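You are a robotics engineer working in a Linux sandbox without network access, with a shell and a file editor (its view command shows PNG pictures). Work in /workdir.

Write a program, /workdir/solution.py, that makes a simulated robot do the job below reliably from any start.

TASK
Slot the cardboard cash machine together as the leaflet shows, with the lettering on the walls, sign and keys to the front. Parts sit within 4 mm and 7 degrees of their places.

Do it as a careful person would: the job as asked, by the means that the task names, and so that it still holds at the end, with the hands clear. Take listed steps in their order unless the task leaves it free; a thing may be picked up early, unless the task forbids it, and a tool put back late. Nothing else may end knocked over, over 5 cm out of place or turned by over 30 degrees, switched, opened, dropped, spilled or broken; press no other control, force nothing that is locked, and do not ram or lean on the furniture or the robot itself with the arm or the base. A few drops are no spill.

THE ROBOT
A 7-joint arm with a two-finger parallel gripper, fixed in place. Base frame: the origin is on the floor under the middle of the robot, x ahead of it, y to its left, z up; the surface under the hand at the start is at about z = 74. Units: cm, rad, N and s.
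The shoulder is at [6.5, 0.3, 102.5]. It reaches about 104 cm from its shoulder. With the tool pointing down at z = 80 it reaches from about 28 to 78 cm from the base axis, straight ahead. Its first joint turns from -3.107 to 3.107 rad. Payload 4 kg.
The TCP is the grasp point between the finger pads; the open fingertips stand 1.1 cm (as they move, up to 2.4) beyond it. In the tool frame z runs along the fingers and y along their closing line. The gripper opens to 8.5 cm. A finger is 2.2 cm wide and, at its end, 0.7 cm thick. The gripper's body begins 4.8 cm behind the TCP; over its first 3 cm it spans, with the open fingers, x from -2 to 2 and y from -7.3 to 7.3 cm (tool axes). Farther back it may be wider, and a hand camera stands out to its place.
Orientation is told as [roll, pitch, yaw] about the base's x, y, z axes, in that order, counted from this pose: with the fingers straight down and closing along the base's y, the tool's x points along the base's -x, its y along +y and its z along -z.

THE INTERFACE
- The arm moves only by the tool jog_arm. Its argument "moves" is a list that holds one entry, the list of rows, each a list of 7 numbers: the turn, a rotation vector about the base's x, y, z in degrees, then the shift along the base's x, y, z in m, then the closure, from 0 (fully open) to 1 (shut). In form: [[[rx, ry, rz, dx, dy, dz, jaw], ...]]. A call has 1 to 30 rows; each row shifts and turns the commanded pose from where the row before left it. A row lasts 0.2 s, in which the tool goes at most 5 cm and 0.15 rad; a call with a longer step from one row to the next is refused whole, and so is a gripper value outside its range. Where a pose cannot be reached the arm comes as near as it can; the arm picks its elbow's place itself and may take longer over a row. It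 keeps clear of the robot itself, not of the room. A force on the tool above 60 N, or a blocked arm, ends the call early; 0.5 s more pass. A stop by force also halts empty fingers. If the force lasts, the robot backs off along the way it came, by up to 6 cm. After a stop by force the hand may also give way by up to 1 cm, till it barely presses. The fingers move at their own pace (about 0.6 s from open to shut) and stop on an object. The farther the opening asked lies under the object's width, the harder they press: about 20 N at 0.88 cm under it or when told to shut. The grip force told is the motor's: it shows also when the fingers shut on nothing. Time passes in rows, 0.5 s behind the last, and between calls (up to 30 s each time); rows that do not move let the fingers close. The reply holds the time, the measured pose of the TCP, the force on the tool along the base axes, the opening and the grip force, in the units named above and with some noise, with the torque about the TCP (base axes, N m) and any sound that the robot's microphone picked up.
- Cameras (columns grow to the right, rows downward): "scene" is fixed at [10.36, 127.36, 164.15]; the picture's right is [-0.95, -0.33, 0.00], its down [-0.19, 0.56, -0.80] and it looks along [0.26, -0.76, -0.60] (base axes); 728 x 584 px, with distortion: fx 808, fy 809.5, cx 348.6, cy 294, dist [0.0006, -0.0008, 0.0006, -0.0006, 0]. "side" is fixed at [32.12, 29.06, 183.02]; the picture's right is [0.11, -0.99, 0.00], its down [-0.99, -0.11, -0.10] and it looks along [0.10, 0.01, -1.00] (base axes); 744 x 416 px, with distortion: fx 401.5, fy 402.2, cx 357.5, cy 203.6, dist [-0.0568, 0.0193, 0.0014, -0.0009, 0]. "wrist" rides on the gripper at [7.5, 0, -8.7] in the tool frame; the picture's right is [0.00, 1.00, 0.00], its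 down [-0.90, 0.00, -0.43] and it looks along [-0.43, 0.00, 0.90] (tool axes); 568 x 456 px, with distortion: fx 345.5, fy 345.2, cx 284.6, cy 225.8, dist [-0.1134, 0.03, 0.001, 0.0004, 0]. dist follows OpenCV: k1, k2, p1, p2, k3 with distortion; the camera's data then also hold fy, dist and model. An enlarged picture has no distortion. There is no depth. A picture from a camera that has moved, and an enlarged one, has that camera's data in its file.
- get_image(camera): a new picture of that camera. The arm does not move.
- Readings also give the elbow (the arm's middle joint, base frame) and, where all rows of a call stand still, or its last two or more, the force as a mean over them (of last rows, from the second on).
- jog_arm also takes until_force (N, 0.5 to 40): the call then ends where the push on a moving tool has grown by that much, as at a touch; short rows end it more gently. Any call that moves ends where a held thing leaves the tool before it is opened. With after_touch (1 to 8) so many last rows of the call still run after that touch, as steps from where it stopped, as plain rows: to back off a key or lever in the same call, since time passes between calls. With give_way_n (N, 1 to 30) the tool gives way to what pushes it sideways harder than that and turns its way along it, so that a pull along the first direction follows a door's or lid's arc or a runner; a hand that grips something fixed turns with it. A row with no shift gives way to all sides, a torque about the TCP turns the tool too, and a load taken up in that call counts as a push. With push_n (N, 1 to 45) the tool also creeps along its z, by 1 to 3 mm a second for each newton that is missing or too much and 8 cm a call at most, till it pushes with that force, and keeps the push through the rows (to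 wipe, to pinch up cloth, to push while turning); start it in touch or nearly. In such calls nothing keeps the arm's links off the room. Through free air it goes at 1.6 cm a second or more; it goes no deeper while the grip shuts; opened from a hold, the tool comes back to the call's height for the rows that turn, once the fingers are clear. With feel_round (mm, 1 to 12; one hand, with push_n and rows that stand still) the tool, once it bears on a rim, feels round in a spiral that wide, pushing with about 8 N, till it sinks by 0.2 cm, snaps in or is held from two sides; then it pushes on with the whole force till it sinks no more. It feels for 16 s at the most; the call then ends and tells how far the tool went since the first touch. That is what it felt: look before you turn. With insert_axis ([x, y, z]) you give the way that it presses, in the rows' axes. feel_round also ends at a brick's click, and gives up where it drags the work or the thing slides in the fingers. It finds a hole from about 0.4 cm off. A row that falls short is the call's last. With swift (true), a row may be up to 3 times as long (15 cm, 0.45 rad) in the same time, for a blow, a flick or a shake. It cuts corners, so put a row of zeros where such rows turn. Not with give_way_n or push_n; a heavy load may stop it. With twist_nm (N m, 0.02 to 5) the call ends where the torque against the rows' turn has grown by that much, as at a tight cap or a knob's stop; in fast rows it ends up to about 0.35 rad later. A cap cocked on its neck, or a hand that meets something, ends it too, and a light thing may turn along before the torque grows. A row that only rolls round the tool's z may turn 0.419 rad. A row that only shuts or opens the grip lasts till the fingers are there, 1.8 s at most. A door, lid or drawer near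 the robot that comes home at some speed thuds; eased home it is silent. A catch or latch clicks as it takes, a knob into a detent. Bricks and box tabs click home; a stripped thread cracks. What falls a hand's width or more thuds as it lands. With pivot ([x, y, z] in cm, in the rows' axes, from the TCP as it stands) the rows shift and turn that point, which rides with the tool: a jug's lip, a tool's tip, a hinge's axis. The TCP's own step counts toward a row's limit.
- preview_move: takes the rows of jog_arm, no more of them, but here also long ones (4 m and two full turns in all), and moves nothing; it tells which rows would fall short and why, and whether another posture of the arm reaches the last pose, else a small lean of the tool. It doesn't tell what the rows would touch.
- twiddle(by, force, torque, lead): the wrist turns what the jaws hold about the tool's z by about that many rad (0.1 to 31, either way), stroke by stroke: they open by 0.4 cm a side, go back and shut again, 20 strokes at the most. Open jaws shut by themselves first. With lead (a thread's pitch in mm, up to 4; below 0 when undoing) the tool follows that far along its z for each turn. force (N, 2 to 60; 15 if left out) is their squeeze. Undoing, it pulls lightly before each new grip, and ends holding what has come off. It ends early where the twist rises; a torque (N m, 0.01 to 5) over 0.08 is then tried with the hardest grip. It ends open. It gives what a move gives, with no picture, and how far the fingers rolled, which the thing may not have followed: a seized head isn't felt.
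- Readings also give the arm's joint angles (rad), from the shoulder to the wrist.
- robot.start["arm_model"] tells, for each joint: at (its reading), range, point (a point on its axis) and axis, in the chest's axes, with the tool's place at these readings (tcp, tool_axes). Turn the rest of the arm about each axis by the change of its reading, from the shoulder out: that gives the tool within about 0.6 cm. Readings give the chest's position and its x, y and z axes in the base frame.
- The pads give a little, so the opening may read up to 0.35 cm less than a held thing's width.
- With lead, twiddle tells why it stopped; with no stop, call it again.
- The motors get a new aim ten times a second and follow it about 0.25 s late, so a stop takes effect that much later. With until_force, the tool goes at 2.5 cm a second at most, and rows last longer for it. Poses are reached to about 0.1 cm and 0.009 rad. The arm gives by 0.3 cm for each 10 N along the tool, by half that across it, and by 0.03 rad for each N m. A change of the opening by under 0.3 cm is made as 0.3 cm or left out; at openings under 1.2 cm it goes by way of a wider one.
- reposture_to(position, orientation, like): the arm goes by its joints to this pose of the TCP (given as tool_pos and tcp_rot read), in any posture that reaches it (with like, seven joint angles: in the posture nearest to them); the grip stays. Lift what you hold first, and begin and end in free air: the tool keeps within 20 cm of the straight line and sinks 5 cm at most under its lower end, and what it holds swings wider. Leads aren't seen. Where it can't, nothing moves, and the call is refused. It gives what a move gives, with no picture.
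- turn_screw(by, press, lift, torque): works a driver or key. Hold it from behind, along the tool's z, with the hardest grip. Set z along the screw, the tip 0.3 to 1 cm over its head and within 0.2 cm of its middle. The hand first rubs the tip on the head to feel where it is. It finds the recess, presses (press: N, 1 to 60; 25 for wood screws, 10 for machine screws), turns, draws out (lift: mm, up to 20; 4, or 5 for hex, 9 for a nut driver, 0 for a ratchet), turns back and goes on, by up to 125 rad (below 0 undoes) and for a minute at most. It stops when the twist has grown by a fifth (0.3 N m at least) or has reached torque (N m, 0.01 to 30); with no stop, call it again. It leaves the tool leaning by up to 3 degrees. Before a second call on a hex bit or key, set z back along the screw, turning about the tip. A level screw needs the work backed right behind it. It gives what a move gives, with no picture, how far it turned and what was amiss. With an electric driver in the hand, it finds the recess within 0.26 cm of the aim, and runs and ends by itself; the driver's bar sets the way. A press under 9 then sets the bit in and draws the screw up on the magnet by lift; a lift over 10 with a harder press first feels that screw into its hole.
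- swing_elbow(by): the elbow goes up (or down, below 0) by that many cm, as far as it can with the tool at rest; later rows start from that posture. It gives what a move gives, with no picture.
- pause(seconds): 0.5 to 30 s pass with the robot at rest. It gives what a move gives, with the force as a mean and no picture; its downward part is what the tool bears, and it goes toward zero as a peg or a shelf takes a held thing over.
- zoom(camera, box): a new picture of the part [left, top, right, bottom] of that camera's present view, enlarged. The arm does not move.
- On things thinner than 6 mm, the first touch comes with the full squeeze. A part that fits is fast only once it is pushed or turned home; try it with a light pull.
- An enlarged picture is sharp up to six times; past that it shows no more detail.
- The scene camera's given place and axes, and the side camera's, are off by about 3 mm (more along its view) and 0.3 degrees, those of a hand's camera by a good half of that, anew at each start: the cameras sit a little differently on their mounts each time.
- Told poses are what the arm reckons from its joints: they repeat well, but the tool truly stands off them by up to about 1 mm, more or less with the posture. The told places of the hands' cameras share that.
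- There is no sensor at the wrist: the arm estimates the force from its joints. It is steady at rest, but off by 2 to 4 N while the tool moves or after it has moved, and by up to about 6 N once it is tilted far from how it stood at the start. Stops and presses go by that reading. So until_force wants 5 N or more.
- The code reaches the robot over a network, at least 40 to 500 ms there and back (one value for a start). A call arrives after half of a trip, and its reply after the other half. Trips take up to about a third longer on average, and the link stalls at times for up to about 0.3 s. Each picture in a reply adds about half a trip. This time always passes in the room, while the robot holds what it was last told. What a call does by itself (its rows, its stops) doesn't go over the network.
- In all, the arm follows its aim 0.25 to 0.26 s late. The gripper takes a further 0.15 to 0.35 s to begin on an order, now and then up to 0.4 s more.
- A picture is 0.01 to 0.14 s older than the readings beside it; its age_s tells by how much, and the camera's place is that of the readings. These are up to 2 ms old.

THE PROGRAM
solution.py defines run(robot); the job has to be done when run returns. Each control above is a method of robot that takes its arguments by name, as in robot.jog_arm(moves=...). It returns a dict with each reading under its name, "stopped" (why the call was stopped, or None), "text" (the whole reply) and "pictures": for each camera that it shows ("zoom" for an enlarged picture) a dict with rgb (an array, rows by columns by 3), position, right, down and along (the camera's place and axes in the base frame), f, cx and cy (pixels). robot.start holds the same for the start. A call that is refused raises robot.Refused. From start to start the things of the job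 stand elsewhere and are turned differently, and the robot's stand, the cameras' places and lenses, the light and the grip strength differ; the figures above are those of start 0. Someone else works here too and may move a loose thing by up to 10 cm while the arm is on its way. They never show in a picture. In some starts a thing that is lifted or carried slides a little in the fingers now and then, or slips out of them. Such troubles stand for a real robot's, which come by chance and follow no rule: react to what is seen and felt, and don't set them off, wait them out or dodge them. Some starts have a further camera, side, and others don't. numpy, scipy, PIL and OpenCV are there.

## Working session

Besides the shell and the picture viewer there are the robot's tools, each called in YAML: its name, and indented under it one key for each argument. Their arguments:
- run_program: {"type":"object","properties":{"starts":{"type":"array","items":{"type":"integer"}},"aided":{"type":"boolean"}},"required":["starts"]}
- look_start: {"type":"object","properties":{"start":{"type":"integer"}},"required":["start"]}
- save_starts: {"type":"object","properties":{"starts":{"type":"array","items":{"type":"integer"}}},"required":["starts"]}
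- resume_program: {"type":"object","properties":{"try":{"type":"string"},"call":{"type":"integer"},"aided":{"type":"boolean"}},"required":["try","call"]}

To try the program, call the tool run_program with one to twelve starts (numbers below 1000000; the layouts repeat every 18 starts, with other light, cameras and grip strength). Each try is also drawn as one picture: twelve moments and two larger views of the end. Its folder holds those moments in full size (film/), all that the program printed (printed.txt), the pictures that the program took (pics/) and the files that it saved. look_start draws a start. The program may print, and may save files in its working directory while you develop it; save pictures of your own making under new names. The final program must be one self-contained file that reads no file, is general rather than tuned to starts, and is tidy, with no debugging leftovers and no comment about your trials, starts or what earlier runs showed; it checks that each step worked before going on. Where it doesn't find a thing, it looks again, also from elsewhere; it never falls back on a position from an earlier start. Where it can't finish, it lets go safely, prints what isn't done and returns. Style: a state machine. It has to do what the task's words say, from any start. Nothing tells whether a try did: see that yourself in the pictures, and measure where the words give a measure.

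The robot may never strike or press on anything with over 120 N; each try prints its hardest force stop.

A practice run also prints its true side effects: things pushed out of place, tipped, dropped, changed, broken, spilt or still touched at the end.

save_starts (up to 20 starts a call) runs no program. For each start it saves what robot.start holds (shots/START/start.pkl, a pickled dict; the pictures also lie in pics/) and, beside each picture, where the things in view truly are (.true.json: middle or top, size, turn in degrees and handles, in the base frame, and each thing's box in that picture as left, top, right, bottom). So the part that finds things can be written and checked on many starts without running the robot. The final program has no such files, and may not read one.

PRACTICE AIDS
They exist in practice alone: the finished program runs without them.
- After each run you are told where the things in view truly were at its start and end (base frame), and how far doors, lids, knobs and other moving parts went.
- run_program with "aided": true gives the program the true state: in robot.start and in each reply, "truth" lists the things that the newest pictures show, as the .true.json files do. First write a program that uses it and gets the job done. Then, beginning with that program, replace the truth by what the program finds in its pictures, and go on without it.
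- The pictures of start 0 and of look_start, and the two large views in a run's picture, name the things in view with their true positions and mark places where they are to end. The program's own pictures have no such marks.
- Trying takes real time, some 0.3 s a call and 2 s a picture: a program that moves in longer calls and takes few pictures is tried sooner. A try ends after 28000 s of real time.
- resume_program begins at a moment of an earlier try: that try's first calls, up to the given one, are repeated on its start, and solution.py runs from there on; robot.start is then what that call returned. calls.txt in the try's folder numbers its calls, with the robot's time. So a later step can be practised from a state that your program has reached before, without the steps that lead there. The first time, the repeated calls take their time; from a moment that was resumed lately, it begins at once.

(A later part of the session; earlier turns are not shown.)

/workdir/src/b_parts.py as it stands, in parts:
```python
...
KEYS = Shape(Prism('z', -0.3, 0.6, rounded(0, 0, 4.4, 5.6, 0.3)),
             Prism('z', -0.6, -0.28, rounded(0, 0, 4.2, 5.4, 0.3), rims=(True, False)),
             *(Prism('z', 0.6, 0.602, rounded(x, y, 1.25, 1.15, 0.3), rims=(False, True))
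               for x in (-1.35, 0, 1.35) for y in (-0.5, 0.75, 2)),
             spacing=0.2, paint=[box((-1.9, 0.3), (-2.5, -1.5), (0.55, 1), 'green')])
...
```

View /workdir/v/o.png

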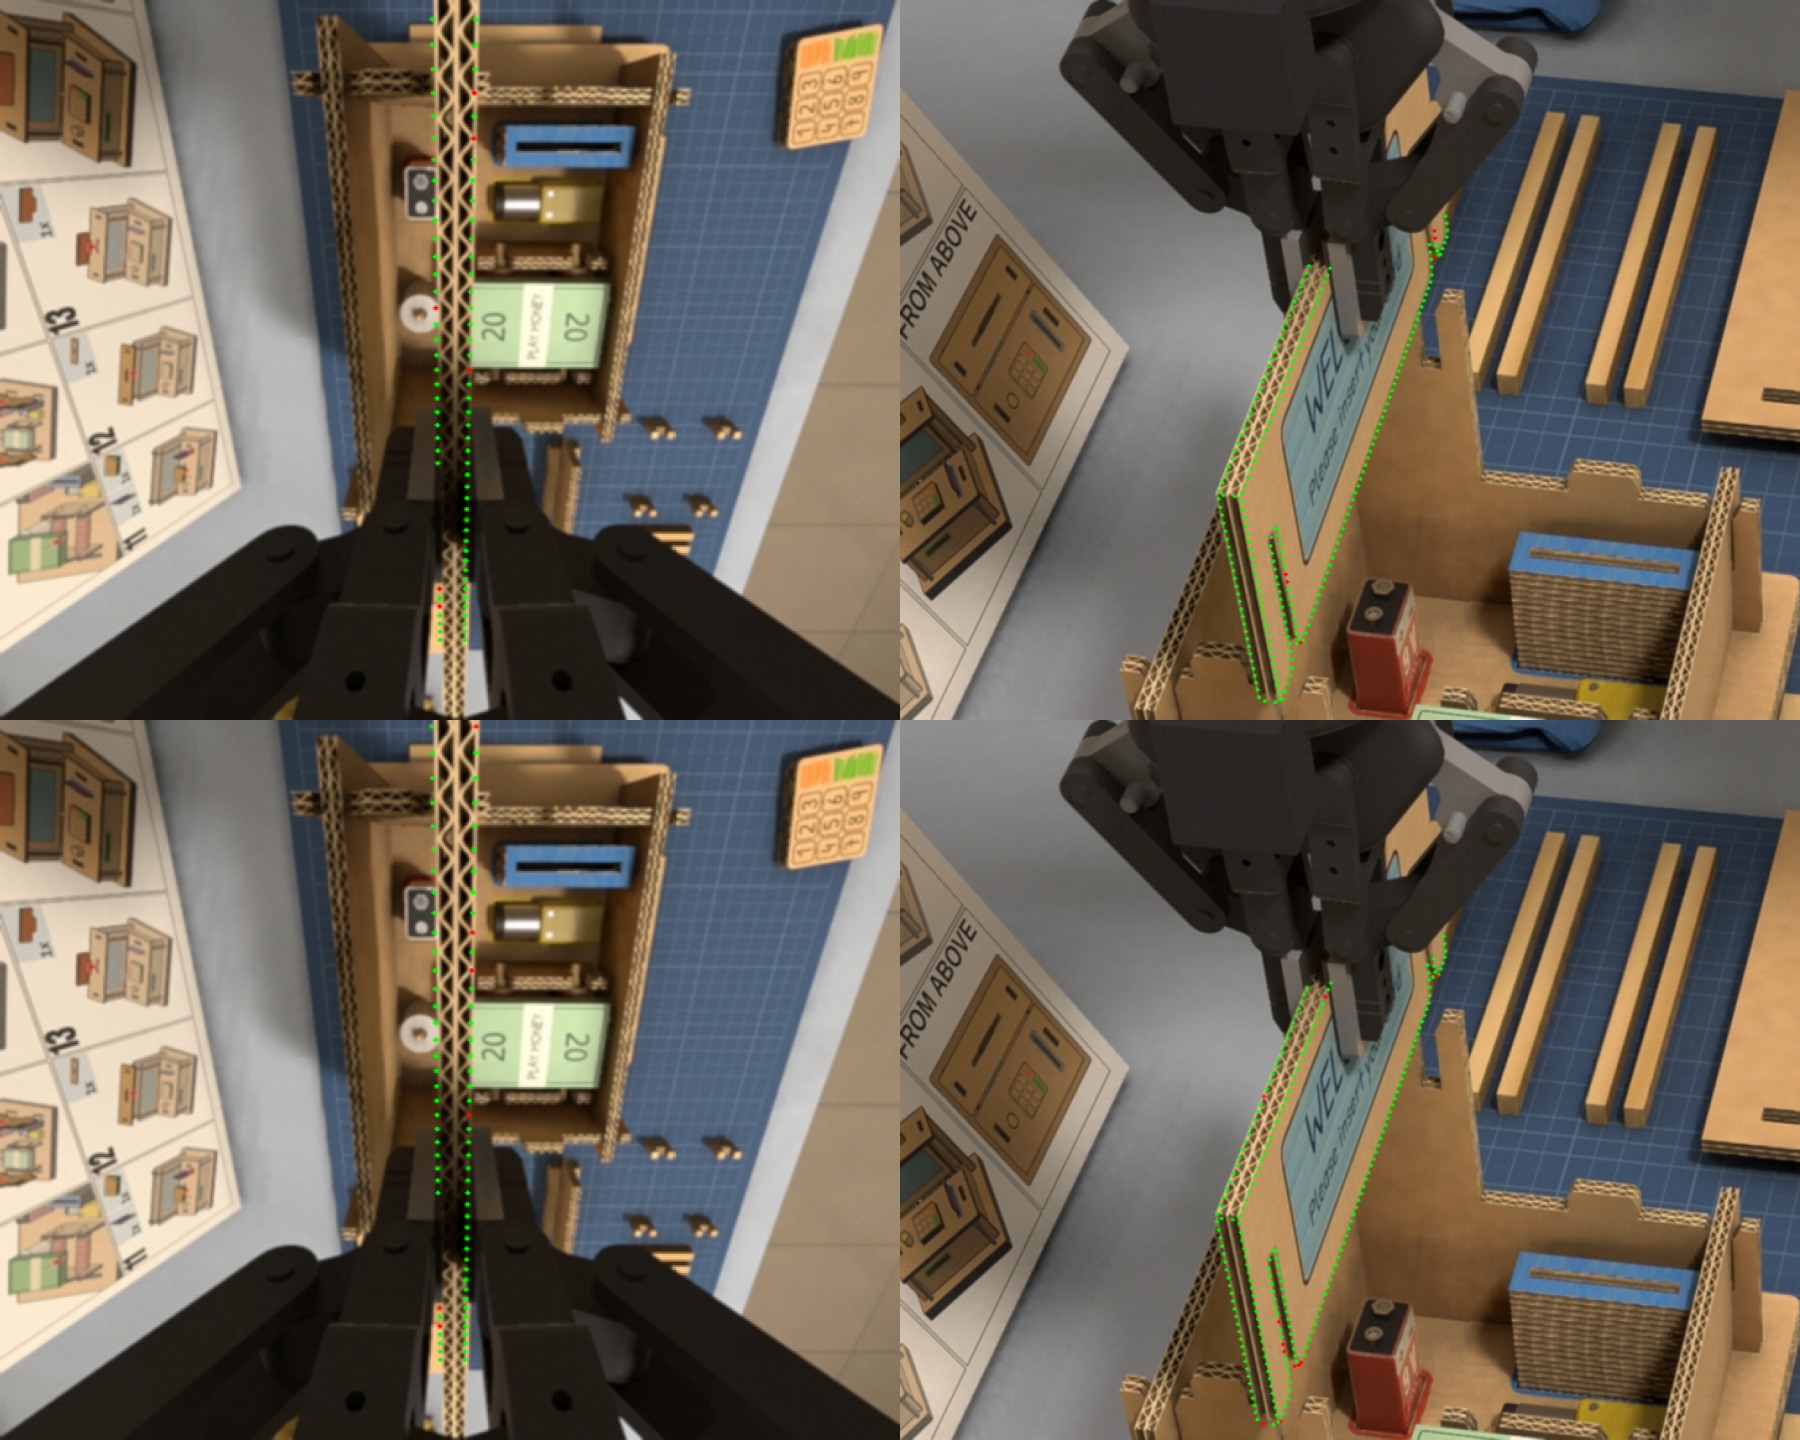

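```bash
cd /workdir && cat > seg.sh <<'E'
#!/bin/bash
# seg.sh RUN 'from regex' 'to regex' [maxlines]
sed -n "/== $2/,/== $3/p" runs/$1/dev.txt | grep -v -e 'like' -e 'fit KEYS \[[0-9]*\] .* 120 sd' | sed 's/stopped in row.*/STOP/; s/ sd \[.*//; s/ q \[.*//; s/ real [0-9]*//; s/  */ /g' | cut -c1-140 | head -${4:-60}
E
chmod +x seg.sh; ./seg.sh 015_start10 'card sleeve:plan' 'right bearer:plan' 400 | grep -v 'fit SLEEVE' | head -70; ./seg.sh 015_start14 'receipt roll:plan' 'receipt roll:recover' 100| grep -v 'fit ROLL'
```

```text
== card sleeve:plan call 88
 choose_grasp c0.72 w6.2 o7.2 r7.3 tcp[ 0.00 -0.04 1.53] z[ 0.00 -0.00 -1.00] cam[ 0.00 1.00 -0.00] 1s
== card sleeve:approach call 88
 90 jog 12 t 144.0 [50.7, 0.51, 84.79] F [-0.2, 0.5, 0.8] w 7.16 0.1
 fit MONEY [92] [-0.04 -0.01 -0.05 -0.26 -0.39 -0.01] 1.00/0.83 120
== card sleeve:grip call 92
 93 jog 1 t 146.8 [50.77, 0.36, 84.43] F [-0.3, 0.3, 1.4] w 7.16 0.1 2s 
 94 jog 12 un=7 t 150.0 [50.83, 0.33, 79.49] F [0.8, -0.8, 1.4] w 7.16 0.0 5s 
 95 jog 2 un=7 t 151.2 [50.63, 0.44, 78.92] F [1.4, -0.2, 2.1] w 7.16 0.1 2s 
 96 jog 1 t 152.6 [50.66, 0.47, 78.94] F [1.0, -0.5, 1.4] w 6.11 11.6 3s 
 97 jog 3 t 154.0 off [-11.51 -22.31 0.50] rot [ 0.40 0.18 -166.32] F [-0.2, 0.4, -0.3] w 6.11 11.8 5s 
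== card sleeve:carry call 97
 99 jog 30 t 161.2 off [ 0.22 -0.13 6.43] rot [-0.35 -0.11 0.41] F [-0.3, -0.8, 0.4] w 6.11 11.3
 100 jog 2 t 162.4 off [ 0.21 -0.11 1.78] rot [-0.24 -0.11 0.00] F [-0.1, -1.0, 1.8] w 6.11 11.4 5s 
== card sleeve:align call 100
 fit group [101] [ 0.00 -0.02 -0.02 0.02 -0.02 0.04] 1.00/0.61 68
 fit group [102] [ 0.11 0.02 -0.09 0.05 0.07 -0.03] 1.00/0.78 263
== card sleeve:insert call 102
 103 jog 2 t 165.9 off [0.01 0.07 1.06] rot [0.51 0.07 0.26] F [0.8, -0.8, 2.2] w 6.11 11.2 7s 
 104 jog 10 un=6 t 168.3 off [-0.03 0.03 0.50] rot [0.23 0.18 0.37] F [0.8, 0.3, 2.2] w 6.11 11.7 7s STOP
 105 jog 10 un=6 t 171.0 off [ 0.03 -0.04 0.46] rot [0.23 0.07 0.37] F [0.7, -0.1, 0.7] w 6.11 11.8 9s STOP
 106 jog 10 un=6 t 173.7 off [ 0.02 -0.06 0.46] rot [0.23 0.07 0.37] F [0.5, 0.5, 1.1] w 6.11 11.6 11s STOP
 107 jog 2 t 174.9 off [0.07 0.01 1.41] rot [0.11 0.07 0.37] F [0.7, -0.7, -0.9] w 6.11 11.2 4s 
== card sleeve:align call 107
 fit group [108] [ 0.04 0.01 0.00 0.01 -0.02 0.07] 0.97/0.61 62
 fit group [109] [ 0.08 -0.01 -0.11 0.06 0.06 -0.04] 0.99/0.78 253
== card sleeve:insert call 109
 110 jog 2 t 178.1 off [-0.00 0.05 1.01] rot [-0.23 -0.22 -0.28] F [0.8, -0.3, 0.7] w 6.11 11.2 6s 
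 111 jog 9 un=6 t 180.5 off [0.02 0.11 0.48] rot [-0.23 -0.22 -0.28] F [0.5, -0.2, 0.8] w 6.11 11.8 8s STOP
 112 jog 10 un=6 t 183.1 off [-0.06 0.01 0.48] rot [-0.23 -0.22 -0.28] F [-0.5, -0.7, 1.8] w 6.11 11.1 9s STOP
 113 jog 10 un=6 t 185.7 off [0.06 0.01 0.48] rot [-0.23 -0.22 -0.28] F [0.0, 0.2, 2.4] w 6.11 11.2 8s STOP
 114 jog 2 t 187.0 off [0.04 0.01 1.37] rot [-0.23 -0.22 -0.28] F [0.6, 0.3, 0.7] w 6.11 11.8 4s 
== card sleeve:align call 114
 fit group [115] [ 0.03 -0.03 -0.05 0.01 -0.03 0.04] 0.98/0.61 66
 fit group [116] [ 0.09 0.02 -0.05 0.04 0.05 -0.02] 0.99/0.78 250
== card sleeve:insert call 116
 117 jog 2 t 190.3 off [-0.08 -0.06 1.10] rot [ 0.06 -0.00 0.02] F [0.6, -0.5, 2.6] w 6.11 11.3 6s 
 118 jog 10 un=6 t 192.6 off [-0.13 -0.14 0.59] rot [0.12 0.28 0.03] F [0.8, -0.6, 2.9] w 6.11 11.9 8s STOP
 119 jog 11 un=6 t 195.2 off [-0.10 0.11 0.61] rot [0.12 0.28 0.03] F [0.9, -0.4, 2.6] w 6.11 11.6 9s STOP
 120 jog 11 un=6 t 197.9 off [0.12 0.02 0.57] rot [ 0.12 -0.00 0.02] F [0.8, 0.4, 1.7] w 6.11 11.7 10s STOP
 121 jog 2 t 199.1 off [ 0.10 -0.00 1.41] rot [ 0.12 -0.00 0.02] F [0.4, 0.5, -0.8] w 6.11 11.0 5s 
== card sleeve:align call 121
 fit group [122] [ 0.02 -0.01 -0.03 0.01 -0.04 0.09] 0.94/0.58 67
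 fit group [123] [ 0.10 -0.00 -0.05 0.04 0.04 -0.06] 1.00/0.78 244
== card sleeve:insert call 123
 124 jog 2 t 202.2 off [-0.07 -0.05 1.03] rot [0.04 0.14 0.04] F [0.4, 0.3, 0.7] w 6.11 11.5 6s 
 125 jog 9 un=6 t 204.4 off [-0.07 -0.07 0.58] rot [0.04 0.14 0.04] F [-0.7, -0.3, 2.2] w 6.11 11.5 10s STOP
 126 jog 11 un=6 t 207.0 off [ 0.06 -0.16 0.58] rot [0.04 0.14 0.04] F [-0.6, 1.0, 2.5] w 6.11 11.4 10s STOP
 127 jog 11 un=6 t 209.8 off [0.13 0.16 0.55] rot [0.04 0.14 0.04] F [-0.3, 0.4, 2.5] w 6.11 10.9 10s STOP
 128 jog 2 t 211.0 off [0.09 0.17 1.37] rot [0.04 0.14 0.04] F [-0.4, 1.0, 1.5] w 6.11 11.7 4s 
== card sleeve:align call 128
 fit group [129] [ 0.04 0.01 -0.02 0.01 -0.04 0.07] 1.00/0.61 70
 fit group [130] [ 0.09 -0.02 -0.07 0.03 0.06 -0.05] 1.00/0.78 244
== card sleeve:insert call 130
 131 jog 2 t 214.1 off [-0.22 -0.04 1.13] rot [ 0.08 -0.30 0.11] F [0.0, 1.1, 1.8] w 6.11 11.0 6s 
 132 jog 10 un=6 t 216.3 off [-0.15 0.02 0.61] rot [ 0.08 -0.25 0.11] F [0.0, 0.3, 3.5] w 6.11 11.3 8s STOP
 133 jog 11 un=6 t 219.0 off [ 0.20 -0.09 0.59] rot [ 0.08 -0.30 0.11] F [-0.7, -0.2, 2.7] w 6.11 11.0 10s STOP
 134 jog 11 un=6 t 222.5 off [0.01 0.24 0.02] rot [ 0.20 -0.02 0.07] F [0.4, -0.1, 2.1] w 6.11 12.0 15s STOP
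== card sleeve:release call 134
 135 jog 1 t 223.8 off [0.01 0.24 0.01] rot [ 0.20 -0.02 0.07] F [0.6, 0.1, 1.2] w 7.28 0.0 5s 
 136 jog 4 t 225.4 [62.14, 22.28, 85.83] F [1.2, -0.4, 0.8] w 7.28 0.2 3s 
== card sleeve:verify call 136
 fit group [137] [ 0.04 -0.09 0.23 0.03 -0.01 0.16] 0.98/0.70 47
 fit group [138] [ 0.06 0.05 -0.28 0.01 0.09 -0.10] 0.99/0.78 271
 seated card sleeve [ 0.03 0.19 -0.07 -0.08 3.22 -179.80]
== card sleeve:choose call 138
== right bearer:plan call 138
== receipt roll:plan call 96
 choose_grasp c0.77 w2.4 o3.9 r3.5 tcp[-0.01 0.00 1.39] z[ 0.00 -0.00 -1.00] cam[ 0.94 -0.34 0.00] 2s
== receipt roll:approach call 96
 98 jog 10 t 131.1 [21.43, -47.03, 82.38] F [-0.2, 0.6, 0.0] w 3.92 0.0
 fit MONEY [100] [ 0.01 -0.07 -0.00 -0.59 -0.67 -0.01] 0.99/0.84 120
== receipt roll:grip call 100
 101 jog 1 t 133.4 [21.33, -46.94, 81.93] F [0.5, 1.2, 0.4] w 3.92 0.2 1s 
 102 jog 9 un=7 t 135.9 [21.34, -46.96, 78.12] F [-0.5, 0.8, 0.3] w 3.92 0.1 4s 
 103 jog 2 un=7 t 137.0 [21.35, -46.92, 77.49] F [-0.3, 0.9, 0.5] w 3.92 0.1 3s 
 104 jog 1 t 138.6 [21.34, -46.93, 77.51] F [-0.2, 0.8, 0.5] w 2.3 17.3 3s 
 105 jog 3 t 139.9 off [-21.43 -25.13 -0.03] rot [ 0.07 -0.15 99.57] F [0.7, 1.6, -0.9] w 2.3 17.5 3s 
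== receipt roll:carry call 105
 107 jog 18 t 144.5 off [0.08 0.06 5.19] rot [ 0.11 -0.39 0.10] F [-0.6, 1.7, -0.4] w 2.3 17.8
== receipt roll:align call 107
 fit group [108] [-0.02 0.00 -0.04 0.02 -0.04 -0.02] 0.97/0.77 95
 fit group [109] [ 0.03 -0.12 -0.25 -0.13 -0.01 0.01] 0.95/0.69 285
== receipt roll:insert call 109
 110 jog 2 t 147.1 off [-0.00 -0.02 4.46] rot [-0.11 0.13 0.03] F [-0.2, 1.4, -0.7] w 2.3 17.5 4s 
 111 jog 20 un=6 t 150.5 off [-0.00 0.06 2.63] rot [-0.11 0.13 0.03] F [-1.2, 1.3, 0.7] w 2.16 1.2 9s STOP
!! receipt roll: it has slipped out of the fingers
== receipt roll:recover call 111
== receipt roll:plan call 129
 choose_grasp c2.43 w2.4 o3.4 r3.5 tcp[ 1.52 0.00 -2.20] z[-0.79 0.00 0.61] cam[-0.61 0.00 -0.79] 1s
== receipt roll:approach call 129
 131 jog 18 t 187.2 [31.83, -42.7, 80.47] F [-1.3, -0.9, 1.5] w 3.46 0.0
 fit MONEY [133] [ 0.02 -0.07 -0.01 -0.54 -0.69 -0.01] 1.00/0.84 120
!! receipt roll: the receipt roll is not where it was
== receipt roll:recover call 133
== receipt roll:plan call 142
 choose_grasp c1.39 w2.4 o3.9 r3.5 tcp[0.01 0.00 2.29] z[-0.00 0.00 -1.00] cam[ 1.00 0.00 -0.00] 1s
== receipt roll:approach call 142
 144 jog 15 t 214.6 [42.38, -25.91, 82.13] F [0.3, 1.3, -0.5] w 3.89 0.0
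```

```bash
cd /workdir; wc -l src/*.py; nproc
```

```text
  288 src/a_geom.py
  212 src/b_parts.py
  201 src/c_vision.py
  209 src/d_arm.py
  104 src/e_plan.py
  141 src/e_qgrasp.py
  198 src/f_find.py
  514 src/g_job.py
    7 src/z_run.py
 1874 total
2
```

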